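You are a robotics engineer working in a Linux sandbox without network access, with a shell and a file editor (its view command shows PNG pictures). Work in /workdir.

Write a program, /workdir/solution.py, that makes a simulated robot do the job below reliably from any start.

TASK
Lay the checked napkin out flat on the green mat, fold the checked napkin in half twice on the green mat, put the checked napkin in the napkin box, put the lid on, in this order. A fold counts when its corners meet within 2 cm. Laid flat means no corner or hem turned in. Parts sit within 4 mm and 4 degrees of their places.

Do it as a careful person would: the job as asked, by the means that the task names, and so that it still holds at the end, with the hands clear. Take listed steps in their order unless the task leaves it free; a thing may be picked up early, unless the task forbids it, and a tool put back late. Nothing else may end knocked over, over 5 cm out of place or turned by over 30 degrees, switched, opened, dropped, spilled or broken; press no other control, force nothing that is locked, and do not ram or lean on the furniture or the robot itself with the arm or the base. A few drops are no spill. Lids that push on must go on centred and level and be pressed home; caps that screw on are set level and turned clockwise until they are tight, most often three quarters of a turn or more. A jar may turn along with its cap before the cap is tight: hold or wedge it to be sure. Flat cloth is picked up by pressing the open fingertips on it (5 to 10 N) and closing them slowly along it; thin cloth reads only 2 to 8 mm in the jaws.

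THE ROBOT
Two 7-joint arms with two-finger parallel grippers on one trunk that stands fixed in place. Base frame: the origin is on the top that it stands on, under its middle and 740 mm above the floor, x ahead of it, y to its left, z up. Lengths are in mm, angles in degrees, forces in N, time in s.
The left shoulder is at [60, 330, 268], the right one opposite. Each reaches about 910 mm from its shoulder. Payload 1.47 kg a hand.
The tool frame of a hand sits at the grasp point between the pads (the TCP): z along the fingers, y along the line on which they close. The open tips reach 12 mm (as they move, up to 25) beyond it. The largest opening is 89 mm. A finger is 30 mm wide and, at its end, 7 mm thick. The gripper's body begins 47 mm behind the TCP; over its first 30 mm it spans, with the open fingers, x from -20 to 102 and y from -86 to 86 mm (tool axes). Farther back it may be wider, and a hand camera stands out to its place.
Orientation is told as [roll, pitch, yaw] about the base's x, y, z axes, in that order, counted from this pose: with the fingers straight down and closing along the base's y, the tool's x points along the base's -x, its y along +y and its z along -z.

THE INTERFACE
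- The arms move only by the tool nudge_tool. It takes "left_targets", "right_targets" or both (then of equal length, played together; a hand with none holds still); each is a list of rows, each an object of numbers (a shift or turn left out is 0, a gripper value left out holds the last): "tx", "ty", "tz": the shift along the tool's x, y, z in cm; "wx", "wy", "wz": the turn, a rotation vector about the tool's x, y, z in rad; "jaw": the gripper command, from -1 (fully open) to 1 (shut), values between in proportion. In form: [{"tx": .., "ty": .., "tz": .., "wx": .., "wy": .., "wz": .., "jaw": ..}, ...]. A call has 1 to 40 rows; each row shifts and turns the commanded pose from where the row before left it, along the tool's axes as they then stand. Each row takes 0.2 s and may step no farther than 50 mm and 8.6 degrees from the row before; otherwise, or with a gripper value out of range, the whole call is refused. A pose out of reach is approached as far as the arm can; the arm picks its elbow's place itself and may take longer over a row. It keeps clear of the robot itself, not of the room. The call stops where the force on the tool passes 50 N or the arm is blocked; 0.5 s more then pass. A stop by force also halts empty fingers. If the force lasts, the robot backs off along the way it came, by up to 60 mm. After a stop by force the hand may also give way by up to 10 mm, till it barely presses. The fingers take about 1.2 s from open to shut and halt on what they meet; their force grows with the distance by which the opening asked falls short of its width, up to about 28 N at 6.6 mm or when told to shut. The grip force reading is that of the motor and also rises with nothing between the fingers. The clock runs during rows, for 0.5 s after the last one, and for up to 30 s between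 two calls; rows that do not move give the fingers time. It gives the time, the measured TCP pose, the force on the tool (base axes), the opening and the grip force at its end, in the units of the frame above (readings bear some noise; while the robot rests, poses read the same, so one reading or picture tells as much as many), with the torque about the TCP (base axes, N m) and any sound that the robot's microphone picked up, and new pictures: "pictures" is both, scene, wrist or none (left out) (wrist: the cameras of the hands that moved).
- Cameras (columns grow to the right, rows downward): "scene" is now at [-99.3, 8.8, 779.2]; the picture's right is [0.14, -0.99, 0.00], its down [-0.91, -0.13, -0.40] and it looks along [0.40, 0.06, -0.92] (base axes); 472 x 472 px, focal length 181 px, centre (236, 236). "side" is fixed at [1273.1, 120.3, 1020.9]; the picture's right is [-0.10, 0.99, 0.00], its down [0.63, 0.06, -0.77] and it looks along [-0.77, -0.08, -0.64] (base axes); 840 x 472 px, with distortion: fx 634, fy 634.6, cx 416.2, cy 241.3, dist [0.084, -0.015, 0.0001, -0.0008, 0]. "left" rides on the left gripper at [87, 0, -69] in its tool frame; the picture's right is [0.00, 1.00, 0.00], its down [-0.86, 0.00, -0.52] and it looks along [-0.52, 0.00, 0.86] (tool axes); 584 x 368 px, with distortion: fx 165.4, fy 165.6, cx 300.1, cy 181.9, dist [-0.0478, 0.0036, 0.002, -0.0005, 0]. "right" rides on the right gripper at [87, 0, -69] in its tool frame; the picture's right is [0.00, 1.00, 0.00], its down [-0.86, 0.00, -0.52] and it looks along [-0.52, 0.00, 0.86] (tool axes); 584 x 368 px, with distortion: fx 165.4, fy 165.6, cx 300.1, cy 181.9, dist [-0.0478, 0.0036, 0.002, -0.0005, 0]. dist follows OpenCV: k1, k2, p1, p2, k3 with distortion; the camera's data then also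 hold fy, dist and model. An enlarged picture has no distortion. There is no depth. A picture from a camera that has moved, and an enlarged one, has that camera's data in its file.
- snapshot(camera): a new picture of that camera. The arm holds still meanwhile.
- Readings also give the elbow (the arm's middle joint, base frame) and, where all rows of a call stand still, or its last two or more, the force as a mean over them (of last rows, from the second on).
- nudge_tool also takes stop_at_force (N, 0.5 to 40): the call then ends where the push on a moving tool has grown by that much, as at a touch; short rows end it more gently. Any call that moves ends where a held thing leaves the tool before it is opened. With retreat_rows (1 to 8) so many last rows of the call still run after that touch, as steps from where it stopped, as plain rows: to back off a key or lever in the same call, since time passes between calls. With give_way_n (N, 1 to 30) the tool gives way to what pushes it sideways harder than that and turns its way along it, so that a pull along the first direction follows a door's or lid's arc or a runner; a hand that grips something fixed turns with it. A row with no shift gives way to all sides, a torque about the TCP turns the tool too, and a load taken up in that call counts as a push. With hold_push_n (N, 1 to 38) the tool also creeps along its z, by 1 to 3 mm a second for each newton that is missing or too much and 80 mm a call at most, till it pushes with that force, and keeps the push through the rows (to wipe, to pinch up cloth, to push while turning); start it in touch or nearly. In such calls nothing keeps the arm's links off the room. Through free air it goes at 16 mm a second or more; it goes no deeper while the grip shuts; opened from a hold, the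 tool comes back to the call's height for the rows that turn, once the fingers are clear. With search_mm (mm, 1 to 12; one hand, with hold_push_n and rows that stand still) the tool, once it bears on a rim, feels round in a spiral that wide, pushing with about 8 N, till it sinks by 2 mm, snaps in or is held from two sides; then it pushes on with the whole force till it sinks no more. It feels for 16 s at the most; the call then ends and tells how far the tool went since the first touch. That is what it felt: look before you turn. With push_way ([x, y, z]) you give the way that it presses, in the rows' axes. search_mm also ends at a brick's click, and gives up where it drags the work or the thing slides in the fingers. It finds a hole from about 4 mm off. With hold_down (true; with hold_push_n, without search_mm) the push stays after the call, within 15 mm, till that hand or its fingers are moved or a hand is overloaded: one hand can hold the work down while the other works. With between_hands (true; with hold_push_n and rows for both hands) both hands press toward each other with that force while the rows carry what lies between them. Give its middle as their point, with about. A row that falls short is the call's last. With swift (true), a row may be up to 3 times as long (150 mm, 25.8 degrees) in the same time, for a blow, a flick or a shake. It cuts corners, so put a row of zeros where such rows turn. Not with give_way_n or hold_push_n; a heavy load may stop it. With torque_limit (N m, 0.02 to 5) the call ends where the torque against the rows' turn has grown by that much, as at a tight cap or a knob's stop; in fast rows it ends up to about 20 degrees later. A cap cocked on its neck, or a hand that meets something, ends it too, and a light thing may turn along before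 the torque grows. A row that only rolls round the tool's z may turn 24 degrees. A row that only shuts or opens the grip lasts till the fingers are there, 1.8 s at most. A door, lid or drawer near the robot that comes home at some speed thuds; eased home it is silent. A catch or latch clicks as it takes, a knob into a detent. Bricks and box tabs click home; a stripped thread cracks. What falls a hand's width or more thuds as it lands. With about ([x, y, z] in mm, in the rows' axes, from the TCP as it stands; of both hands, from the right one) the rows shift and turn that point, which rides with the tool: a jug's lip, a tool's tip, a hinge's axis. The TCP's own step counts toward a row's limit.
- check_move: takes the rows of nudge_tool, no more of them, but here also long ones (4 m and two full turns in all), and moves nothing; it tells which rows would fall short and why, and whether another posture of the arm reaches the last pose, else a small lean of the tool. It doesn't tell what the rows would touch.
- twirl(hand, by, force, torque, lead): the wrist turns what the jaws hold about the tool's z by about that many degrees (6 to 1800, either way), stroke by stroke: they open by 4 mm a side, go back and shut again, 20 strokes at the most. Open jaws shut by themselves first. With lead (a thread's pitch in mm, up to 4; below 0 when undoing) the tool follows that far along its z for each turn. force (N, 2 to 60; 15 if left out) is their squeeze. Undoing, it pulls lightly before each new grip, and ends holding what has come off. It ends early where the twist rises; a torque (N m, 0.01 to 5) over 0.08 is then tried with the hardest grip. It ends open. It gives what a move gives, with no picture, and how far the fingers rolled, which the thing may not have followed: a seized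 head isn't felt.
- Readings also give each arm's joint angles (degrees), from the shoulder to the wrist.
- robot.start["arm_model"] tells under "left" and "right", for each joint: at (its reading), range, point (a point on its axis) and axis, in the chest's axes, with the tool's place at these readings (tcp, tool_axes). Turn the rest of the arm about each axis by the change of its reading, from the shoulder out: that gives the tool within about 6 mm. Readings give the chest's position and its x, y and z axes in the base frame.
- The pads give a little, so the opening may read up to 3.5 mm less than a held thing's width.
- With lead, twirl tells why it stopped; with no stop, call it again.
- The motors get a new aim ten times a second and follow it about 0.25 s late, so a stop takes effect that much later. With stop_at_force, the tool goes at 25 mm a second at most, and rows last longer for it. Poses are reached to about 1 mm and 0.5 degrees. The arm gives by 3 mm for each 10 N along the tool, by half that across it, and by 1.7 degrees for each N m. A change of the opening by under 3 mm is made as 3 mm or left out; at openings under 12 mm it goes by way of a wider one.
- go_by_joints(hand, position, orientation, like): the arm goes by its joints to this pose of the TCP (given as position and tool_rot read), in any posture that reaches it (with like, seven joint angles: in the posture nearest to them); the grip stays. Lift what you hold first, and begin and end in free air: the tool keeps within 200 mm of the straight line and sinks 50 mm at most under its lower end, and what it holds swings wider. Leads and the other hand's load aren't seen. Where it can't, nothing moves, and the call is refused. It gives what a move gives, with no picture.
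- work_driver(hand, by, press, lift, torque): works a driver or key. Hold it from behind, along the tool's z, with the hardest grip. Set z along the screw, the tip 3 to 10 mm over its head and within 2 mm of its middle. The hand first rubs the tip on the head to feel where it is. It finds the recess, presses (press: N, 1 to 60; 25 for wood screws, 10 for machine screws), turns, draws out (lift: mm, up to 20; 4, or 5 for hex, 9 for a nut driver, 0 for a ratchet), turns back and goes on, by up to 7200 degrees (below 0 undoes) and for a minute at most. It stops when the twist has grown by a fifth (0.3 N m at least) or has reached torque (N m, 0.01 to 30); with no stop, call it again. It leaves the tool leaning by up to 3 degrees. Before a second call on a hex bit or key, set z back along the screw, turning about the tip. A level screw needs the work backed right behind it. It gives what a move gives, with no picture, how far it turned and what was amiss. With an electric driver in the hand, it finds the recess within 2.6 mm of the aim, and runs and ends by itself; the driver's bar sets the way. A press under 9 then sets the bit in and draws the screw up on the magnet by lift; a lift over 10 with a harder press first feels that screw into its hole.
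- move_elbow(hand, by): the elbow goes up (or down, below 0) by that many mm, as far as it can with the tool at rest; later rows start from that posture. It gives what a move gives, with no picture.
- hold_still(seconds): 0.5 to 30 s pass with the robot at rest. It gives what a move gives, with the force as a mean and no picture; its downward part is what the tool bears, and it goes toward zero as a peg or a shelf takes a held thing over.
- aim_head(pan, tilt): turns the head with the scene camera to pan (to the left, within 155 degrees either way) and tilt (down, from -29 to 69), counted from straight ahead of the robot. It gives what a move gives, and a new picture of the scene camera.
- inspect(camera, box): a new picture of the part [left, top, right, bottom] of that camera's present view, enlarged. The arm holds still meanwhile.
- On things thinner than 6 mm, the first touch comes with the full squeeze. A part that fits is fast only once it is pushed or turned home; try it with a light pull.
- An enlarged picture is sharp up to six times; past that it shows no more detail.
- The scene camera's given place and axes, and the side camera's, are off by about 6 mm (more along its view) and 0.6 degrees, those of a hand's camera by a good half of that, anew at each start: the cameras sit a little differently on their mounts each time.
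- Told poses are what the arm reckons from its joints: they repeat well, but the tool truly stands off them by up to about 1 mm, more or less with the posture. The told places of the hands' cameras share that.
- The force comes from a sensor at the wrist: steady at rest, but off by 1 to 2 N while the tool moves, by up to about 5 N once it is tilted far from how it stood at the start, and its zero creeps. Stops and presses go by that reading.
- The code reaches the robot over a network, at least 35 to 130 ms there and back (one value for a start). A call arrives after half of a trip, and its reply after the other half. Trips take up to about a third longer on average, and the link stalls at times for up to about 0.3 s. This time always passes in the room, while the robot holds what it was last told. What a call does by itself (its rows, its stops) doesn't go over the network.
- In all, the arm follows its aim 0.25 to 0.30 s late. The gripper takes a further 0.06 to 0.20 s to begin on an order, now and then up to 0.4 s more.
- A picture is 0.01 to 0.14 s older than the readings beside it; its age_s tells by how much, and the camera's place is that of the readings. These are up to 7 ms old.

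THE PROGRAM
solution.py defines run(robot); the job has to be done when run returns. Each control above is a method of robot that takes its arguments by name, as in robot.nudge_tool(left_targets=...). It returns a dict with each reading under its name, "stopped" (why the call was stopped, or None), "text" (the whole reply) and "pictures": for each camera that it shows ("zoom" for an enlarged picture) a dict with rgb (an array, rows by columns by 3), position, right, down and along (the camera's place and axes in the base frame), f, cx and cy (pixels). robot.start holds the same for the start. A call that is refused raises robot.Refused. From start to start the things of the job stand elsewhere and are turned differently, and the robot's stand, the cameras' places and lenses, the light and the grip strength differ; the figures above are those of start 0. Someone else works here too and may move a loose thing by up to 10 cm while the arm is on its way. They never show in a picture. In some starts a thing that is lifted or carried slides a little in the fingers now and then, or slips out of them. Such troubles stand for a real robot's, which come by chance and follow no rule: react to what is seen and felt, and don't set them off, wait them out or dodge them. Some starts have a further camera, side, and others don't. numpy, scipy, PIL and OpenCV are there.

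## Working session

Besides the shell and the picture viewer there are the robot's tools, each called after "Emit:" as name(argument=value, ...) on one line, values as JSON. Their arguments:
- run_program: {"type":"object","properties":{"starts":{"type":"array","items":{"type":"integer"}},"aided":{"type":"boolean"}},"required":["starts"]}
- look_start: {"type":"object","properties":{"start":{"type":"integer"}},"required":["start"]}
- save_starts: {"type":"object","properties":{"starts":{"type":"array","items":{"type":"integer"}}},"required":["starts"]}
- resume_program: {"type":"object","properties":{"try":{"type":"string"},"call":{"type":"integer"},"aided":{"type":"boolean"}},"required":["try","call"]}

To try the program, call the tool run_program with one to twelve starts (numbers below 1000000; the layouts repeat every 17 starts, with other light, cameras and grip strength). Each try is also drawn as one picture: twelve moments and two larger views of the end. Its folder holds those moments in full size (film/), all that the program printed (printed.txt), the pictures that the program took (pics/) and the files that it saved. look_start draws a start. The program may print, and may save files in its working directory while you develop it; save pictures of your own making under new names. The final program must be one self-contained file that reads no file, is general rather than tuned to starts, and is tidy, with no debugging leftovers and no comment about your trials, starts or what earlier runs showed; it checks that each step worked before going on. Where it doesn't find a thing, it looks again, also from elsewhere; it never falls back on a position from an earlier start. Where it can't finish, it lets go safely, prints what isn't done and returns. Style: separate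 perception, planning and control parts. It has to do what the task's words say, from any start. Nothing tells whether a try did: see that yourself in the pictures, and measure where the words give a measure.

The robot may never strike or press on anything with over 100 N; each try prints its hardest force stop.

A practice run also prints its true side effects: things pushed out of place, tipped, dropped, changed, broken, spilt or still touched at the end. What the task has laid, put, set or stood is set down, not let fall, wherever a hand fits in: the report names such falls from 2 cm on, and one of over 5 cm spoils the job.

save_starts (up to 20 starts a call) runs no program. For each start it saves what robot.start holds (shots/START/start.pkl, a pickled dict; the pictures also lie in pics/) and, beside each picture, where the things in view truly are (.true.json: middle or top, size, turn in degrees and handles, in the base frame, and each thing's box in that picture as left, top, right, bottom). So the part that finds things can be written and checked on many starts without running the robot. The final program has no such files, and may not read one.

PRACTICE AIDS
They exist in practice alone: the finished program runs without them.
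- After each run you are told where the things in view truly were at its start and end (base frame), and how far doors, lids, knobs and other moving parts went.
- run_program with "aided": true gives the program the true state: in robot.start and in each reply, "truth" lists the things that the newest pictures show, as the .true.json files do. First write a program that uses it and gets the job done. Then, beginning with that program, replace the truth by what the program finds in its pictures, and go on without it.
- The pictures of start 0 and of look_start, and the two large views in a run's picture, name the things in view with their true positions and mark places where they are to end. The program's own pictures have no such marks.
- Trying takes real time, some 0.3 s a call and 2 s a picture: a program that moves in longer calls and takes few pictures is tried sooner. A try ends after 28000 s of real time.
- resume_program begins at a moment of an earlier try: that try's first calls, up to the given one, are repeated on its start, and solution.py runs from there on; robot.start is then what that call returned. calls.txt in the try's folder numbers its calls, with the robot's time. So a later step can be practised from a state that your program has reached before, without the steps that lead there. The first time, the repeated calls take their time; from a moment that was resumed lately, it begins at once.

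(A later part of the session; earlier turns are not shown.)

View /workdir/v/m.png

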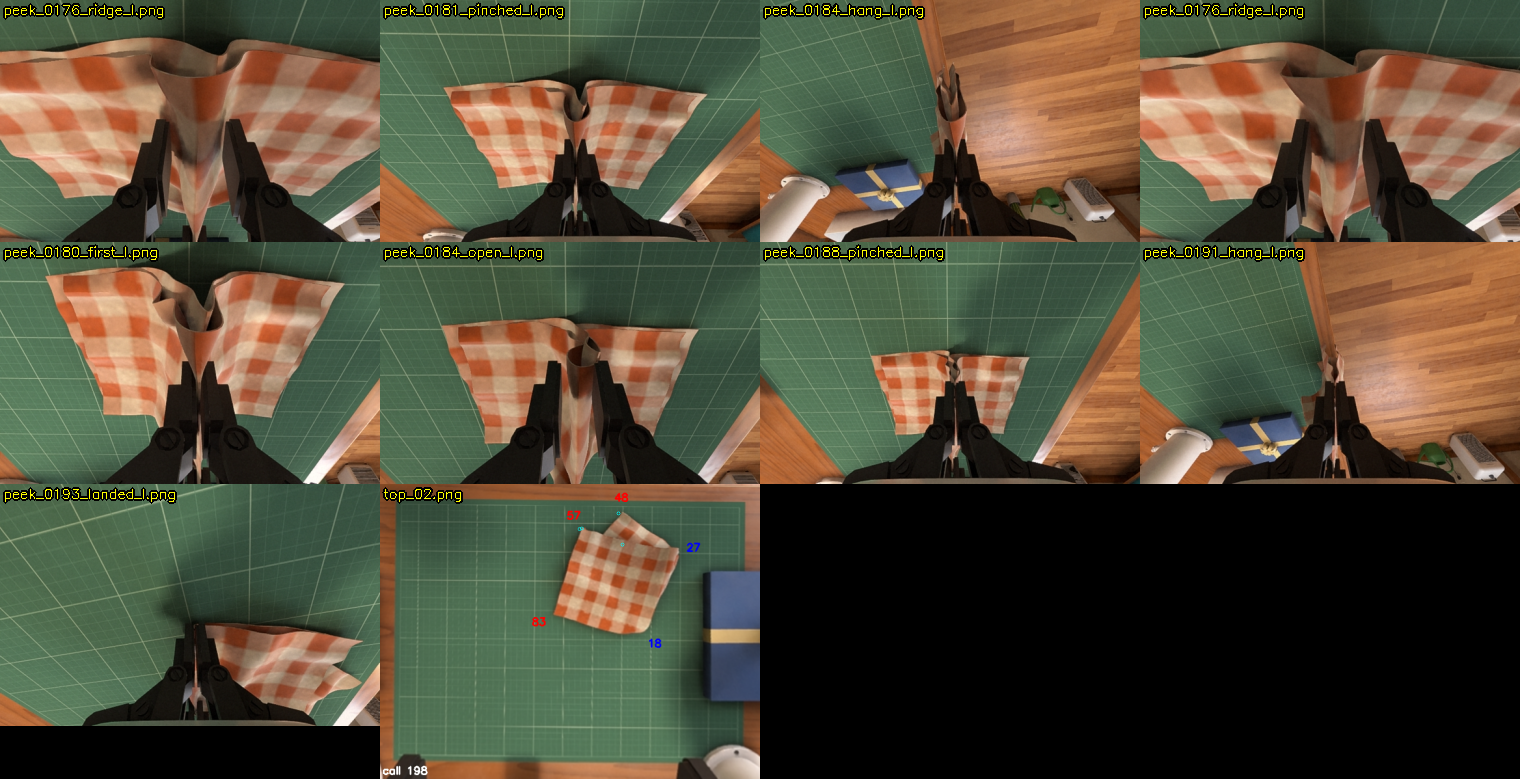

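```bash
cd /workdir; wc -l src/*.py; cat src/e_job.py
```

```text
  108 src/a_base.py
  481 src/b_see.py
  633 src/c_plan.py
  212 src/d_control.py
  405 src/e_job.py
 1839 total


# ======================================================================================
# The job
# ======================================================================================

OWN_HAND = {'box': 'left', 'lid': 'right'}
STEPS = ('lay the napkin flat', 'fold it in half', 'fold it in half again', 'put it in the box', 'put the lid on')
HEAD_TURNS = ((0, 58), (25, 55), (-25, 55), (0, 40))


class Job:
    def __init__(self, robot):
        self.arms = Arms(robot)
        self.eyes = Eyes(self.arms)
        self.mat = None
        self.blocks = {}
        self.homes = {}
        self.clutter = []
        self.history = []
        self.done = 0

    # ----- looking --------------------------------------------------------------------

    def search(self, find):
        """What a finder makes of the head camera's pictures, tried with the head turned several ways."""
        self.arms.travel({})
        for pan, tilt in HEAD_TURNS:
            found = find(self.eyes.turn_head(pan, tilt))
            if found is not None:
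                return found
        found = find(self.view_from('right', survey_pose(np.array([420., -60.]))))
        if found is None:
            raise GiveUp('something that the job needs is not to be seen')
        return found

    def view_from(self, hand, pose):
        self.arms.travel({hand: pose})
        return self.eyes.snapshot(hand)

    def picture_of(self, block, hand, view):
        return self.eyes.close_up(hand, replace(block, side=block.side + 50).vertices(), view).picture

    def locate(self, name, hand, yaw=None):
        """Measures the box or the lid from straight above, following it if it has been moved."""
        for attempt in range(5):
            block = self.blocks[name]
            view = self.view_from(hand, hover_pose(hand, block.centre, 230, yaw))
            rough = find_blocks(view).get(name)
            fitted = rough and fit_block([self.picture_of(rough, hand, view)], rough, self.eyes.mounts[hand])
            if fitted:
                found = fitted[0]
            else:
                found = rough or self.search(lambda seen: find_blocks(seen).get(name))
            self.blocks[name] = replace(found, yaw=block.yaw + wrap(found.yaw - block.yaw, 90))
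            DEV.note('locate', name, bool(fitted), self.blocks[name])
            if fitted and length(found.centre - block.centre) < 40:
                return self.blocks[name]
        raise Setback(f'the {name} could not be measured')

    def calibrate(self, name):
        """Finds how a hand's camera sits on its mount, from views of a block at several turns and heights."""
        hand = OWN_HAND[name]
        for attempt in range(3):
            block = self.locate(name, hand)
            middle = easy_yaw(hand, block.centre)
            poses = [hover_pose(hand, block.centre + shift, z, middle + turn) for shift, z, turn in
                     (((50, 0), 340, 75), ((0, 0), 190, 75), ((0, 0), 190, -75), ((-40, 0), 340, -75))]
            pictures = [self.picture_of(block, hand, self.view_from(hand, pose)) for pose in poses]
            fitted = fit_block(pictures, replace(block, side=(BOX if name == 'box' else LID).side),
                               self.eyes.mounts[hand], calibrate=True, reaches=(12, 6, 3, 3))
            DEV.note('calibrate', name, fitted)
            if fitted and length(fitted[0].centre - block.centre) < 12:
                self.blocks[name], self.eyes.mounts[hand] = fitted
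                return

    def survey(self):
        """Looks at the napkin from above, once nothing else is in the way; beside the mat if it is not on it."""
        for shift in ((0, 0), (-30, -120), (-30, 100)):
            pose = survey_pose(work_centre(self.mat) + shift)
            view = self.view_from('right', pose)
            for name, block in intruders(find_blocks(view), self.blocks, self.mat).items():
                DEV.note('MOVED', name, block)
                self.blocks[name] = block
                self.park(name)
                view = self.view_from('right', pose)
            cloth = self.cloth_within('right', self.mat.low - 30, self.mat.high + 30, view)
            if cloth:
                return cloth
        box = self.blocks['box'].centre
        view = self.view_from('left', hover_pose('left', box - [60, 80], 370))
        cloth = self.cloth_within('left', np.array([150, box[1] - 330]), box + 250, view)
        if not cloth:
            raise GiveUp('the napkin is not to be seen')
        return cloth

    def cloth_within(self, hand, low, high, view=None, least=0.1):
        rim = at_height(list(itertools.product(*zip(low, high))), 0)
        cloth = find_cloth(self.eyes.close_up(hand, rim, view), self.mat, window=(low, high))
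        DEV.show(cloth) if cloth else None
        return cloth if cloth and cloth.share > least else None

    # ----- box and lid ----------------------------------------------------------------

    def take(self, name, hand, grip):
        opening = 26 if name == 'box' else 72
        self.arms.travel({hand: raised(grip)}, opening)
        self.arms.move([{hand: shifted(grip, z=32 if name == 'box' else 20)}])
        self.arms.move([{hand: grip}], step=5, stop_at_force=8)
        self.arms.wait([hand], opening=0)
        if not self.arms.holds(hand) or (self.arms.opening(hand) > 30) != (name == 'lid'):
            raise Setback(f'the grip on the {name} failed')

    def release(self, hand):
        self.arms.wait([hand], opening=min(self.arms.opening(hand) + 24, WIDE_OPEN), may_stop=True)
        self.arms.move([{hand: raised(self.arms.aim[hand])}], step=25, may_stop=True)

    def set_down(self, hand):
        """Lowers the box or the lid, if a hand still holds it, until it stands, and lets go."""
        self.arms.wait([hand], 3, may_stop=True)
        pose = self.arms.aim[hand]
        if self.arms.holds(hand) and self.arms.squeezes(hand):
            self.arms.move([{hand: pose_at(pose, 38, pose[3])}], step=3, may_stop=True, stop_at_force=3)
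        self.release(hand)

    def way_to(self, name, hand, goal, cloth=None):
        """The poses of a hand that carries the box or the lid to a goal; None if there are none."""
        others = [block.corners() for other, block in self.blocks.items() if other != name]
        route = plan_route(self.blocks[name], goal, others + self.clutter, self.mat)
        return route and plan_carry(name, self.blocks[name], route, hand, cloth)

    def carry(self, name, hand, goals, cloth=None):
        """Brings the box or the lid, just clear of the table, to the first goal within reach, and sees it there."""
        goal = next((goal for goal in goals if self.way_to(name, hand, goal, cloth)), None)
        if goal is None:
            raise GiveUp(f'there is no place for the {name}')
        for attempt in range(6):
            try:
                block = self.locate(name, hand)
                if length(block.centre - goal.centre) < 12 and abs(block.yaw - goal.yaw) < 5:
                    return
                poses = self.way_to(name, hand, goal, cloth)
                if not poses:
                    raise GiveUp(f'there is no way to carry the {name}')
                self.take(name, hand, poses[0])
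                self.homes.setdefault(name, block)
                try:
                    self.arms.move([{hand: shifted(pose, z=8)} for pose in poses], step=30)
                    self.arms.move([{hand: poses[-1]}], step=3, may_stop=True, stop_at_force=3)
                finally:
                    self.blocks[name] = carried(block, poses[0], self.arms.aim[hand])
                self.release(hand)
            except Setback as setback:
                DEV.note('SETBACK', setback)
                self.set_down(hand)
        raise GiveUp(f'the {name} could not be moved')

    def park(self, name, cloth=None):
        """Puts the box or the lid on a free place beside the work."""
        self.carry(name, OWN_HAND[name], parking_places(name, self.blocks[name], self.mat, self.clutter), cloth)

    def clear_mat(self):
        self.mat = self.search(find_mat)
        for name in OWN_HAND:
            self.blocks[name] = self.search(lambda view: find_blocks(view).get(name))
        for name in OWN_HAND:
            self.calibrate(name)
        overview = self.view_from('right', survey_pose(work_centre(self.mat)))
        self.mat = find_mat(overview) or self.mat
        DEV.note('mat', self.mat)
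        for name, hand in OWN_HAND.items():
            around = self.view_from(hand, hover_pose(hand, self.blocks[name].centre, 340))
            self.clutter += find_clutter(around, self.mat, self.blocks[name])
            DEV.note('clutter', [c.tolist() for c in self.clutter])
            self.park(name, find_cloth(overview, self.mat))

    # ----- laying flat ----------------------------------------------------------------

    def let_go(self):
        """Lowers whatever cloth the hands still hold onto the mat, opens them and lifts them clear."""
        arms, anyway = self.arms, dict(may_stop=True, guarded=False)
        holding = [hand for hand in HANDS if arms.opening(hand) < 12 and arms.holds(hand) and arms.aim[hand][2] > 45]
        empty = [hand for hand in HANDS if hand not in holding]
        if empty:
            arms.wait(empty, 2, max(30, *map(arms.opening, empty)), **anyway)
            arms.move([{hand: raised(arms.aim[hand]) for hand in empty}], **anyway)
        if holding:
            if empty:
                arms.move(plan_travel(arms.aim, {**arms.aim, empty[0]: REST[empty[0]]}), **anyway)
            middle = np.mean([arms.aim[hand][:2] for hand in holding], 0)
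            shift = np.clip(middle, work_centre(self.mat) - 70, work_centre(self.mat) + 70) - middle
            over = arms.stance(holding, shift)
            arms.move([over, {hand: pose_at(pose, TIP + 12, pose[3]) for hand, pose in over.items()}], step=25, **anyway)
            arms.wait(holding, 2, 30, **anyway)
            arms.move([{hand: raised(arms.aim[hand]) for hand in holding}], **anyway)

    def approach(self, lays, opening=None):
        """Brings the hands over the grasp of the first of the lays that the robot can carry out."""
        for lay in itertools.islice(lays, 12):
            start = lay.grasp.start
            try:
                self.arms.travel(lifted(start, FREE_HEIGHT - TIP), opening or PINCH_OPENINGS[lay.hold.kind])
            except Setback as setback:
                DEV.note('SETBACK approach', setback)
                continue
            if self.arms.reaches([start] + lay.lift() + lay.stances()):
                DEV.plan(lay)
                return lay
        raise Setback('the napkin is out of reach')

    def lay_out(self, lay):
        """Lifts the napkin by a hold, draws it taut between the hands and trails it out on the mat."""
        arms, hands = self.arms, lay.grasp.yaws
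        arms.pinch(lay.grasp.start, lay.hold.kind)
        arms.move(lay.lift())
        gap = arms.stretch(lay.hold.width - 2 * INSET + 14) if len(hands) == 2 else arms.wait(hands, 3)
        DEV.note('gap', lay.grasp.gap, '->', gap)
        arms.move(lay.stances(gap), step=25)
        if lay.hold.kind == 'hem':
            arms.smooth_out(hands, 25 * lay.course)
        else:
            arms.move([arms.stance(hands)] * 3 + [arms.stance(hands, z=40)], PINCH_OPENINGS[lay.hold.kind], step=15)
        self.history.append(lay)

    def lay_flat(self):
        """Unfolds the napkin until it lies flat on the mat, and gives it as it then lies."""
        touches = setbacks = 0
        for attempt in range(30):
            try:
                cloth = self.survey()
                DEV.stage(self, 'unfold')
                flaw = unevenness(cloth)
                if flaw <= max(touches - 2, 0) and self.mat.margin(outer_square(cloth)) > 0:
                    return cloth
                touches += flaw < 30
                holds = unfolding_holds(cloth, self.blocks, self.history)
                self.lay_out(self.approach(plan_unfolding(holds[setbacks % len(holds):], self.mat)))
                setbacks = 0
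            except Setback as setback:
                DEV.note('SETBACK', setback)
                setbacks += 1
                self.let_go()
        raise GiveUp('the napkin would not lie flat')

    # ----- folding --------------------------------------------------------------------

    def hang_and_lay(self, lay):
        """Lifts the napkin until both halves hang, trails it onto the mat and looks at it."""
        self.arms.move(lay.lift(), step=25)
        self.arms.wait(HANDS, 3)
        DEV.corners(self, lay, 'hang')
        self.arms.move(lay.stances(), step=15)
        DEV.corners(self, lay, 'landed')
        self.arms.let_fall_outward(HANDS, -lay.course)
        return self.survey()

    def fold_once(self, cloth):
        """Gives the folded napkin and the way from its hems to its crease."""
        lay = self.approach(first_folds(cloth, self.mat, self.blocks))
        DEV.corners(self, lay, 'before')
        self.arms.pinch(lay.grasp.start, 'middle')
        DEV.corners(self, lay, 'pinched')
        cloth = self.hang_and_lay(lay)
        DEV.corners(self, lay, 'end')
        DEV.stage(self, 'folded once', lay.course)
        if not is_folded(cloth, 1):
            raise Setback('the first fold is askew')
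        return cloth, lay.course

    def fold_again(self, cloth, toward_crease):
        """A pinch at the crease raises both layers into a ridge; towing it makes its far end steep for the other hand."""
        arms, lay = self.arms, self.approach(second_folds(cloth, toward_crease, self.mat, self.blocks))
        (leader, at_crease), (follower, at_hems) = lay.grasp.start.items()
        tow = 18 * unit(at_crease[:2] - at_hems[:2])
        DEV.corners(self, lay, 'before')
        arms.pinch({leader: at_crease}, 'middle')
        arms.move([{leader: shifted(at_crease, z=45), follower: shifted(at_hems, z=10)}], step=12)
        arms.wait([follower], opening=40)
        arms.move([arms.stance(HANDS, tow)], step=8)
        lay = replace(lay, grasp=lay.grasp.moved(tow))
        DEV.corners(self, lay, 'tent')
        arms.shut_on_ridge(follower)
        arms.move([lifted(lay.grasp.start, 50)], step=12)
        DEV.corners(self, lay, 'pinched')
        if not all(map(arms.holds, HANDS)):
            raise Setback('the fingers are empty')
        cloth = self.hang_and_lay(lay)
        DEV.corners(self, lay, 'end')
        DEV.stage(self, 'folded twice', (lay.course, turned(-unit(tow), lay.turn)))
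        if not is_folded(cloth, 2):
            raise Setback('the second fold is askew')
        return cloth, lay.course

    # ----- packing --------------------------------------------------------------------

    def pack(self, cloth, toward_crease):
        """Sets the box beside the folded napkin and lays the napkin into it with both hands."""
        hold = crease_hold(cloth, toward_crease)
        self.carry('box', 'left', packing_places(cloth, hold, self.blocks['box'], self.mat), cloth)
        hold = crease_hold(self.survey(), toward_crease)
        lay = self.approach(plan_packing(hold, self.blocks['box']), BITE + 10)
        DEV.corners(self, lay, 'before')
        self.arms.scoop(lay.grasp)
        DEV.corners(self, lay, 'pinched')
        self.arms.move(lay.lift(), step=30)
        DEV.corners(self, lay, 'hang')
        self.arms.move(lay.stances(), step=15)
        DEV.corners(self, lay, 'landed')
        self.arms.let_fall_outward(HANDS, -lay.course)
        box = self.locate('box', 'left')
        view = self.view_from('left', hover_pose('left', box.centre - 87 * unit(box.centre - SHOULDER['left']), 260))
        DEV.stage(self, 'packed', lay.course)
        DEV.save(view, 'packed')
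        DEV.corners(self, lay, 'end')
        if not lies_in_box(view, box):
            raise Setback('the napkin does not lie folded in the box')

    def fold_and_pack(self):
        for attempt in range(4):
            try:
                if self.done == 3:
                    self.park('box')
                self.done = 0
                cloth = self.lay_flat()
                self.done, self.history = 1, []
                cloth, toward_crease = self.fold_once(cloth)
                self.done = 2
                cloth, toward_crease = self.fold_again(cloth, toward_crease)
                self.done = 3
                self.pack(cloth, toward_crease)
                self.done = 4
                return
            except Setback as setback:
                DEV.note('SETBACK round', setback)
                self.let_go()
        raise GiveUp('the napkin would not stay as it was laid')

    # ----- closing the box ------------------------------------------------------------

    def lid_in_hand(self, hand, lid, grip):
        """Measures where the lid hangs in the fingers."""
        pose = self.arms.measured(hand)
        rise = pose[2] - grip[2]
        expected = replace(carried(lid, grip, pose), foot=rise, top=LID.top + rise)
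        fitted = fit_block([self.eyes.snapshot(hand).picture], expected, self.eyes.mounts[hand], reaches=(14, 6, 3))
        DEV.note('in hand', expected.centre, expected.yaw, fitted and (fitted[0].centre, fitted[0].yaw))
        return fitted[0] if fitted else expected

    def put_lid_on(self, hand):
        """Tells whether the lid went home; if it did not, it is put back on the table."""
        arms, box, lid = self.arms, self.locate('box', hand), self.locate('lid', hand)
        plan = plan_capping(lid, box, hand)
        if plan is None:
            raise Setback('the lid is out of reach')
        grip, seat = plan
        self.take('lid', hand, grip)
        route = [{hand: shifted(riding_pose(grip, lid, place), z=z)} for place, z in plan_lid_route(lid, seat, box, self.clutter, self.mat)]
        try:
            arms.move(route + route[-1:], step=25)
        finally:
            self.blocks['lid'] = carried(lid, grip, arms.aim[hand])
        over = riding_pose(arms.measured(hand), self.lid_in_hand(hand, lid, grip), seat)
        arms.move([{hand: over}])
        arms.move([{hand: pose_at(over, grip[2] + 15, over[3])}], step=3, may_stop=True, stop_at_force=6)
        for force in (8, 18):
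            arms.wait([hand], 5, hold_push_n=force)
            DEV.note('skirt', arms.measured(hand)[2] - grip[2])
        seated = arms.measured(hand)[2] - grip[2] < 25
        if not seated:
            arms.move([{hand: over}] + route[::-1], step=25)
            arms.move([{hand: grip}], step=3, may_stop=True, stop_at_force=3)
            self.blocks['lid'] = lid
        self.release(hand)
        return seated

    def close_box(self):
        """Brings the box back to where it stood and puts the lid on, handing the lid over if need be."""
        self.carry('box', 'left', [self.homes.get('box', self.blocks['box'])])
        DEV.stage(self, 'box home')
        for attempt in range(7):
            hand = next((h for h in HANDS[::-1] if plan_capping(self.blocks['lid'], self.blocks['box'], h)), None)
            try:
                if hand is None:
                    self.carry('lid', 'right', relay_places(self.blocks['lid'], self.blocks['box'], self.mat))
                elif self.put_lid_on(hand):
                    self.done = 5
                    return
            except Setback as setback:
                DEV.note('SETBACK lid', setback)
                self.set_down(hand or 'right')
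        raise GiveUp('the lid would not go on')


def run(robot):
    job = Job(robot)
    try:
        job.clear_mat()
        job.fold_and_pack()
        job.close_box()
        job.arms.travel({})
    except (Setback, GiveUp) as reason:
        DEV.note('TROUBLE', reason)
        job.let_go()
        if job.done < len(STEPS):
            print(f'Not done: {", ".join(STEPS[job.done:])}; {reason}.')
```

```bash
cd /workdir; cat src/d_control.py; cat dev/x42.py
```

```text
# ======================================================================================
# Control
# ======================================================================================

WIDE_OPEN = 89.
PINCH_OPENINGS = {'hem': 26., 'loose': 32., 'tip': 30., 'heap': 44., 'middle': 30.}
COMPLIANCE = np.array([0.15, 0.15, 0.3])    # how far the arm gives for each newton


class Arms:
    """Moves the hands along stances and keeps track of their commanded poses."""

    def __init__(self, robot):
        self.robot = robot
        self.readings = dict(robot.start)
        self.aim = {hand: self.measured(hand) for hand in HANDS}

    def call(self, control, **arguments):
        try:
            reply = getattr(self.robot, control)(**arguments)
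        except self.robot.Refused as refusal:
            raise Setback(f'{control} was refused: {refusal}')
        self.readings.update(reply)
        return reply

    def measured(self, hand):
        turn = Rotation.from_euler('xyz', self.readings[f'{hand}_tool_rot'], degrees=True)
        axis = turn.apply(UP)
        lean = unit(np.cross(UP, axis)) * np.degrees(np.arccos(np.clip(axis[2], -1, 1)))
        yaw = (Rotation.from_rotvec(lean, degrees=True).inv() * turn).as_rotvec(degrees=True)[2]
        position = self.readings[f'{hand}_position']
        wound = self.readings[f'{hand}_joint angles'][6] * (1 if hand == 'left' else -1)
        expected = easy_yaw(hand, position) + wound
        return pose_at(position, position[2], expected + wrap(yaw - expected), lean)

    def opening(self, hand):
        return self.readings[f'{hand}_opening']

    def push(self, hand):
        return self.readings[f'{hand}_force'][2]

    def holds(self, hand):
        return self.opening(hand) > 0.5

    def squeezes(self, hand):
        return self.readings[f'{hand}_gripper_force'] > 10

    def stance(self, hands, xy=(0., 0.), z=0.):
        return {hand: shifted(self.aim[hand], xy, z) for hand in hands}

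    def rows(self, stances, openings, step, turn):
        """The stances, each with its opening, and as many between them as keep the steps and turns small."""
        rows, last = [], self.aim
        for stance, jaws in zip(stances, openings):
            change = {hand: pose - last[hand] for hand, pose in stance.items()}
            count = int(max(max(length(c[:3]) / step, length(c[3:]) / turn) for c in change.values())) + 1
            rows += [({hand: last[hand] + change[hand] * (k + 1) / count for hand in stance}, jaws)
                     for k in range(count)]
            last = stance
        return rows

    def targets(self, rows):
        """The rows as the robot takes them."""
        targets, last = {f'{hand}_targets': [] for hand in rows[0][0]}, self.aim
        for stance, jaws in rows:
            for hand, pose in stance.items():
                axes = tool_axes(last[hand])
                shift = axes.T @ (pose - last[hand])[:3] / 10
                turn = Rotation.from_matrix(axes.T @ tool_axes(pose)).as_rotvec()
                row = dict(zip(('tx', 'ty', 'tz', 'wx', 'wy', 'wz'), map(float, [*shift, *turn])))
                if jaws is not None:
                    row['jaw'] = float(np.clip(1 - 2 * jaws / WIDE_OPEN, -1, 1))
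                targets[f'{hand}_targets'].append(row)
            last = stance
        return targets

    def reaches(self, stances):
        """Whether the robot finds the stances within reach from where the hands are."""
        rows = self.rows(stances, [None] * len(stances), step=400, turn=90)
        return 'fall short' not in self.call('check_move', **self.targets(rows))['text']

    def move(self, stances, opening=None, step=40., may_stop=False, guarded=True, **options):
        """Moves through the stances; `opening` is one for all of them or a list. Tells whether it was stopped."""
        rows = self.rows(stances, opening if isinstance(opening, list) else [opening] * len(stances), step, 8.4)
        if guarded and min(pair_slack({**self.aim, **stance}) for stance, _ in rows) < min(pair_slack(self.aim), 0) - 12:
            raise Setback('the hands would come too close to each other')
        for first in range(0, len(rows), 40):
            stopped = self.send(rows[first:first + 40], options)
            if stopped and not may_stop:
                raise Setback(stopped)
            if stopped:
                return True
        return False

    def send(self, rows, options):
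        stopped = self.call('nudge_tool', **self.targets(rows), **options)['stopped']
        for hand, aim in rows[-1][0].items():
            pose = self.measured(hand)
            pose[:3] -= COMPLIANCE * self.readings[f'{hand}_force']
            error = pose - aim
            if 'hold_push_n' not in options and (length(error[:3]) > 15 or length(error[3:]) > 6):
                stopped = stopped or f'the {hand} hand fell short of its aim'
            self.aim[hand] = aim + error * (1 if stopped else np.array([1, 1, 1, 0.3, 0.3, 0.3]))
        return stopped

    def wait(self, hands, rows=1, opening=None, **options):
        self.move([self.stance(hands)] * rows, opening, **options)

    def travel(self, goal, opening=WIDE_OPEN):
        """Takes empty hands through free air; a hand with no goal goes out of the way."""
        goal = {**REST, **goal}
        stances = plan_travel(self.aim, goal)
        self.move(stances, [None] + [opening] * (len(stances) - 1), step=49)

    def press(self, hands, force):
        for _ in range(4):
            self.wait(hands, 2, hold_push_n=force)
            if all(self.push(hand) > 0.5 * force for hand in hands):
                return

    def pinch(self, stance, kind):
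        """Presses the open fingers onto the cloth and shuts them; this takes the top layer alone."""
        opening = PINCH_OPENINGS[kind]
        for height in (18, 7) if kind == 'heap' else ():
            self.move([lifted(stance, 60), lifted(stance, height)], opening, step=20)
            self.wait(stance, opening=0)
            self.move([self.stance(stance, z=14)], may_stop=True)
            if all(map(self.holds, stance)):
                return
        for wider in (0, 8, 16):
            self.move([lifted(stance, 14), lifted(stance, 2.5)], opening + wider)
            self.press(stance, 5 + wider / 5)
            self.wait(stance, opening=0, hold_push_n=5 + wider / 5)
            self.move([self.stance(stance, z=14)], may_stop=True)
            stance = {hand: pose for hand, pose in stance.items() if not self.holds(hand)}
            if not stance:
                return
        raise Setback('the fingers are empty')

    def shut_on_ridge(self, hand):
        """Shuts the fingers on a ridge from both sides, again where a wad has wedged them; this takes all layers."""
        for wider in (None, 18, 26):
            if wider:
                self.wait([hand], 3, wider)
            self.wait([hand], opening=0, may_stop=True)
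            DEV.note('INFO ridge', self.opening(hand))
            if self.opening(hand) < 6:
                return

    def scoop(self, grasp):
        """Pins the cloth with the inner fingers while the outer ones push its edge up; this takes all layers."""
        openings = [float(opening) for opening in np.repeat(np.arange(grasp.hold.depth + 10, 11, -5), 2)] + [0.] * 5
        stances = [grasp.pinning(max(opening, 4)) for opening in openings]
        self.move([lifted(stances[0], 40), lifted(stances[0], 6)], openings[0], step=25)
        self.press(grasp.yaws, 5)
        sink = {hand: self.aim[hand][2] - pose[2] for hand, pose in stances[0].items()}
        self.move([{hand: shifted(pose, z=sink[hand]) for hand, pose in stance.items()} for stance in stances], openings)
        self.move([self.stance(grasp.yaws, z=16)], may_stop=True)
        DEV.note('INFO scoop', sink, [self.opening(hand) for hand in grasp.yaws])
        if not all(map(self.holds, grasp.yaws)):
            raise Setback('the fingers are empty')

    def stretch(self, widest):
        """Parts the hands until the cloth between them is taut, and tells how far apart they may be."""
        apart = self.aim['left'][:2] - self.aim['right'][:2]
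        half = unit(apart) * max(widest - length(apart), 0) / 2
        self.move([{'left': shifted(self.aim['left'], half), 'right': shifted(self.aim['right'], -half)}],
                  step=3.5, may_stop=True, stop_at_force=2.5)
        if not all(map(self.holds, HANDS)):
            raise Setback('the cloth has slipped from the fingers')
        return length(self.aim['left'][:2] - self.aim['right'][:2]) - 6

    def smooth_out(self, hands, stroke):
        """Opens the fingers while they press, which undoes their pinch, and draws the cloth along."""
        self.press(hands, 3)
        self.move([self.stance(hands)] * 3 + [self.stance(hands, stroke), self.stance(hands, stroke, 30)],
                  [12, 19, 26, None, None], step=8)

    def let_fall_outward(self, hands, inward):
        """Opens the hands by their outer fingers alone, so that the held edge falls outward, and rises."""
        openings = [12., 20., 28., 28.]
        self.move([self.stance(hands, -inward * o / 2) for o in openings] + [self.stance(hands, -14 * inward, 32)],
                  openings + [None], step=15)


class Eyes:
    """Takes pictures, and keeps what it has learnt about the mounts of the hands' cameras."""

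    def __init__(self, arms):
        self.arms = arms
        self.mounts = {camera: np.zeros(6) for camera in (*HANDS, 'scene')}

    def snapshot(self, camera):
        return View(self.arms.call('snapshot', camera=camera)['pictures'][camera], self.mounts[camera])

    def close_up(self, camera, points, view=None):
        """An enlarged view that shows the points, as far as the camera's present view has them."""
        view = view or self.snapshot(camera)
        pixels = view.project(points)
        pixels = pixels[np.isfinite(pixels).all(1)]
        size = view.picture['rgb'].shape[1::-1]
        low = np.clip(pixels.min(0, initial=1e4), 0, size)
        high = np.clip(pixels.max(0, initial=-1e4), 0, size)
        if min(high - low) < 12:
            return view
        reply = self.arms.call('inspect', camera=camera, box=[int(v) for v in (*low, *high)])
        return View(reply['pictures']['zoom'], self.mounts[camera])

    def turn_head(self, pan, tilt):
        return View(self.arms.call('aim_head', pan=pan, tilt=tilt)['pictures']['scene'])

def variant():
    L=open('/workdir/dev/variants.txt').read().split(); open('/workdir/dev/variants.txt','w').write(' '.join(L[1:])); DEV.note('INFO variant',L[0]); return L[0]
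def corners_now(): return np.array(DEV.truth['checked napkin']['own_corners'],float)
def leaned(p,e,b):
    r=np.radians(b); return pose_at(p[:2]+TIP*np.sin(r)*e,p[2]-TIP*(1-np.cos(r)),p[3],b*left_of(e))
class LeanGrasp(Grasp):
    leans=(0.,0.)
    def stance(self,middle,height,turn=0.,gap=None):
        S=Grasp.stance(self,middle,height,turn,gap); d=turned(unit(self.hold.places[0]-self.hold.places[1]),turn)
        return {h:leaned(shifted(p,z=15*np.sin(np.radians(max(self.leans)))),s*d,b) for (h,p),s,b in zip(S.items(),(1,-1),self.leans)}
def shot(a,h,tag,box=(170,110,430,290)):
    z=a.call('inspect',camera=h,box=list(box)); cv2.imwrite(f'peek_{DEV.n+DEV.base:04d}_{tag}_{h[0]}.png',z['pictures']['zoom']['rgb'][:,:,::-1])
def fold2(job,cloth,toward,V):
    a=job.arms; K=dict(out=0,H=45,alpha=0,along=100,beta=10,tips=10,op=34,probe=0,l2=0,deep=20,H2=0,far=0,op2=18,sink=8); K.update({k:float(v) for k,v in (w.split('=') for w in V)}); globals().update(K)
    lay=job.approach(second_folds(cloth,toward,job.mat,job.blocks)); g=lay.grasp; M,P=g.yaws; m0,p0=g.start[M],g.start[P]
    d=unit(m0[:2]-p0[:2]); m0=shifted(m0,out*d)
    DEV.corners(job,lay,'before')
    if probe:
        for gap in (110,100,90,80,70):
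            for l in (0,3,6,9,12,15,20):
                if a.reaches([{M:leaned(shifted(m0,z=60),d,l),P:leaned(pose_at(m0[:2]-gap*d,m0[2]+60,p0[3]),-d,l)}]): break
            DEV.note('INFO probe',gap,l)
    a.pinch({M:m0},'middle')
    if deep:
        a.move([{M:shifted(m0,z=45)}],step=15); a.wait([M],3,34)
        a.move([{M:shifted(m0,z=deep)}],step=10); a.wait([M],opening=0,may_stop=True)
    DEV.note('INFO M',a.opening(M))
    dh=np.sqrt(along**2-(H-tips)**2); p1=pose_at(m0[:2]-dh*d,TIP+tips,p0[3])
    mH=leaned(shifted(m0,z=H),d,alpha); pL=leaned(p1,-d,beta)
    a.move([{M:mH,P:shifted(pL,-15*d,55)}],step=15,guarded=False); a.wait([P],1,op,guarded=False)
    a.move([{P:pL}],step=12,guarded=False)
    shot(a,P,'ridge'); DEV.corners(job,lay,'tent')
    for wider in (None,18,26):
        if wider: a.wait([P],3,wider,guarded=False)
        a.wait([P],opening=0,may_stop=True,guarded=False); DEV.note('INFO straddle',a.opening(P))
        if a.opening(P)<6: break
    g2=LeanGrasp(replace(g.hold,places=[m0[:2],m0[:2]-(along-2)*d]),g.yaws); g2.leans=(l2,l2); lay=replace(lay,grasp=g2)
    _move=a.move; a.move=lambda *x,**k:_move(*x,**{**k,'guarded':False})
    a.move([lifted(g2.start,H2 or H)],step=12)
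    if far:
        shot(a,P,'first'); DEV.corners(job,lay,'tent')
        a.wait([P],2,op2); a.move([a.stance([P],-far*d,-sink)],step=14); shot(a,P,'open')
        a.wait([P],opening=0,may_stop=True); DEV.note('INFO regrip',a.opening(P))
        g2=LeanGrasp(replace(g.hold,places=[m0[:2],m0[:2]-(along-2+far)*d]),g.yaws); lay=replace(lay,grasp=g2)
        a.move([lifted(g2.start,H2 or H)],step=12)
    DEV.note('INFO openings',[a.opening(h) for h in g.yaws])
    DEV.corners(job,lay,'pinched')
    cloth=job.hang_and_lay(lay)
    DEV.corners(job,lay,'end'); DEV.stage(job,'folded twice',lay.course); is_folded(cloth,2)
    return cloth,lay.course
def fold2s(job,cloth,toward,V):
    a=job.arms; K=dict(out=0,H=55,bite=12,op=30,up=35,regrip=0,inw=22,tips=18,op2=26,lean=0,gap=0); K.update({k:float(v) for k,v in (w.split('=') for w in V)}); globals().update(K)
    lay=job.approach(second_folds(cloth,toward,job.mat,job.blocks)); g=lay.grasp; M,P=g.yaws; m0,p0=g.start[M],g.start[P]
    _move=a.move; a.move=lambda *x,**k:_move(*x,**{**k,'guarded':False})
    d=unit(m0[:2]-p0[:2]); m0=shifted(m0,out*d)
    edge=cloth.run_to_edge(p0[:2]+np.arange(-20,21,4)[:,None]*left_of(d),-d); E=p0[:2]-edge*d
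    DEV.corners(job,lay,'before')
    a.pinch({M:m0},'middle'); DEV.note('INFO M',a.opening(M),'edge',edge)
    p1=pose_at(E+(bite-15)*d,TIP,p0[3])
    a.move([{M:shifted(m0,z=H),P:shifted(p1,z=30)}],step=15); shot(a,P,'ridge'); DEV.corners(job,lay,'tent')
    pl=leaned(shifted(p1,z=15*np.sin(np.radians(lean))),-d,lean)
    a.move([{P:shifted(pl,z=2.5)}],op,step=14); a.press([P],5); shot(a,P,'down')
    a.wait([P],opening=0,hold_push_n=5); DEV.note('INFO P',a.opening(P))
    L=length(m0[:2]-p1[:2])
    a.move([{M:shifted(m0,z=max(up,40)),P:shifted(p1,z=up)}],step=10); DEV.note('INFO P',a.opening(P)); shot(a,P,'up'); DEV.corners(job,lay,'tent')
    if regrip:
        a.wait([P],2,op2); p1=shifted(p1,inw*d); a.move([{P:shifted(p1,z=tips)}],step=10); shot(a,P,'open')
        for wider in (None,18,26):
            if wider: a.wait([P],3,wider)
            a.wait([P],opening=0,may_stop=True); DEV.note('INFO straddle',a.opening(P))
            if a.opening(P)<6: break
    lay=replace(lay,grasp=Grasp(replace(g.hold,places=[m0[:2],p1[:2]+gap*d]),g.yaws))
    a.move([lifted(lay.grasp.start,55)],step=12)
    DEV.note('INFO openings',[a.opening(h) for h in g.yaws])
    DEV.corners(job,lay,'pinched')
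    cloth=job.hang_and_lay(lay)
    DEV.corners(job,lay,'end'); DEV.stage(job,'folded twice',lay.course); is_folded(cloth,2)
    return cloth,lay.course
_lfo=Arms.let_fall_outward
def lfo(self,hands,inward):
    _lfo(self,hands,inward); self.move([parted({h:raised(p) for h,p in self.aim.items()})])
Arms.let_fall_outward=lfo
def experiment(robot):
    V=variant().split(','); job=Job(robot); DEV.restore(job,V[0]); job.clutter=[]
    cloth=job.survey()
    dict(a=fold2,s=fold2s)[V[1]](job,cloth,job.extra,V[2:])
```

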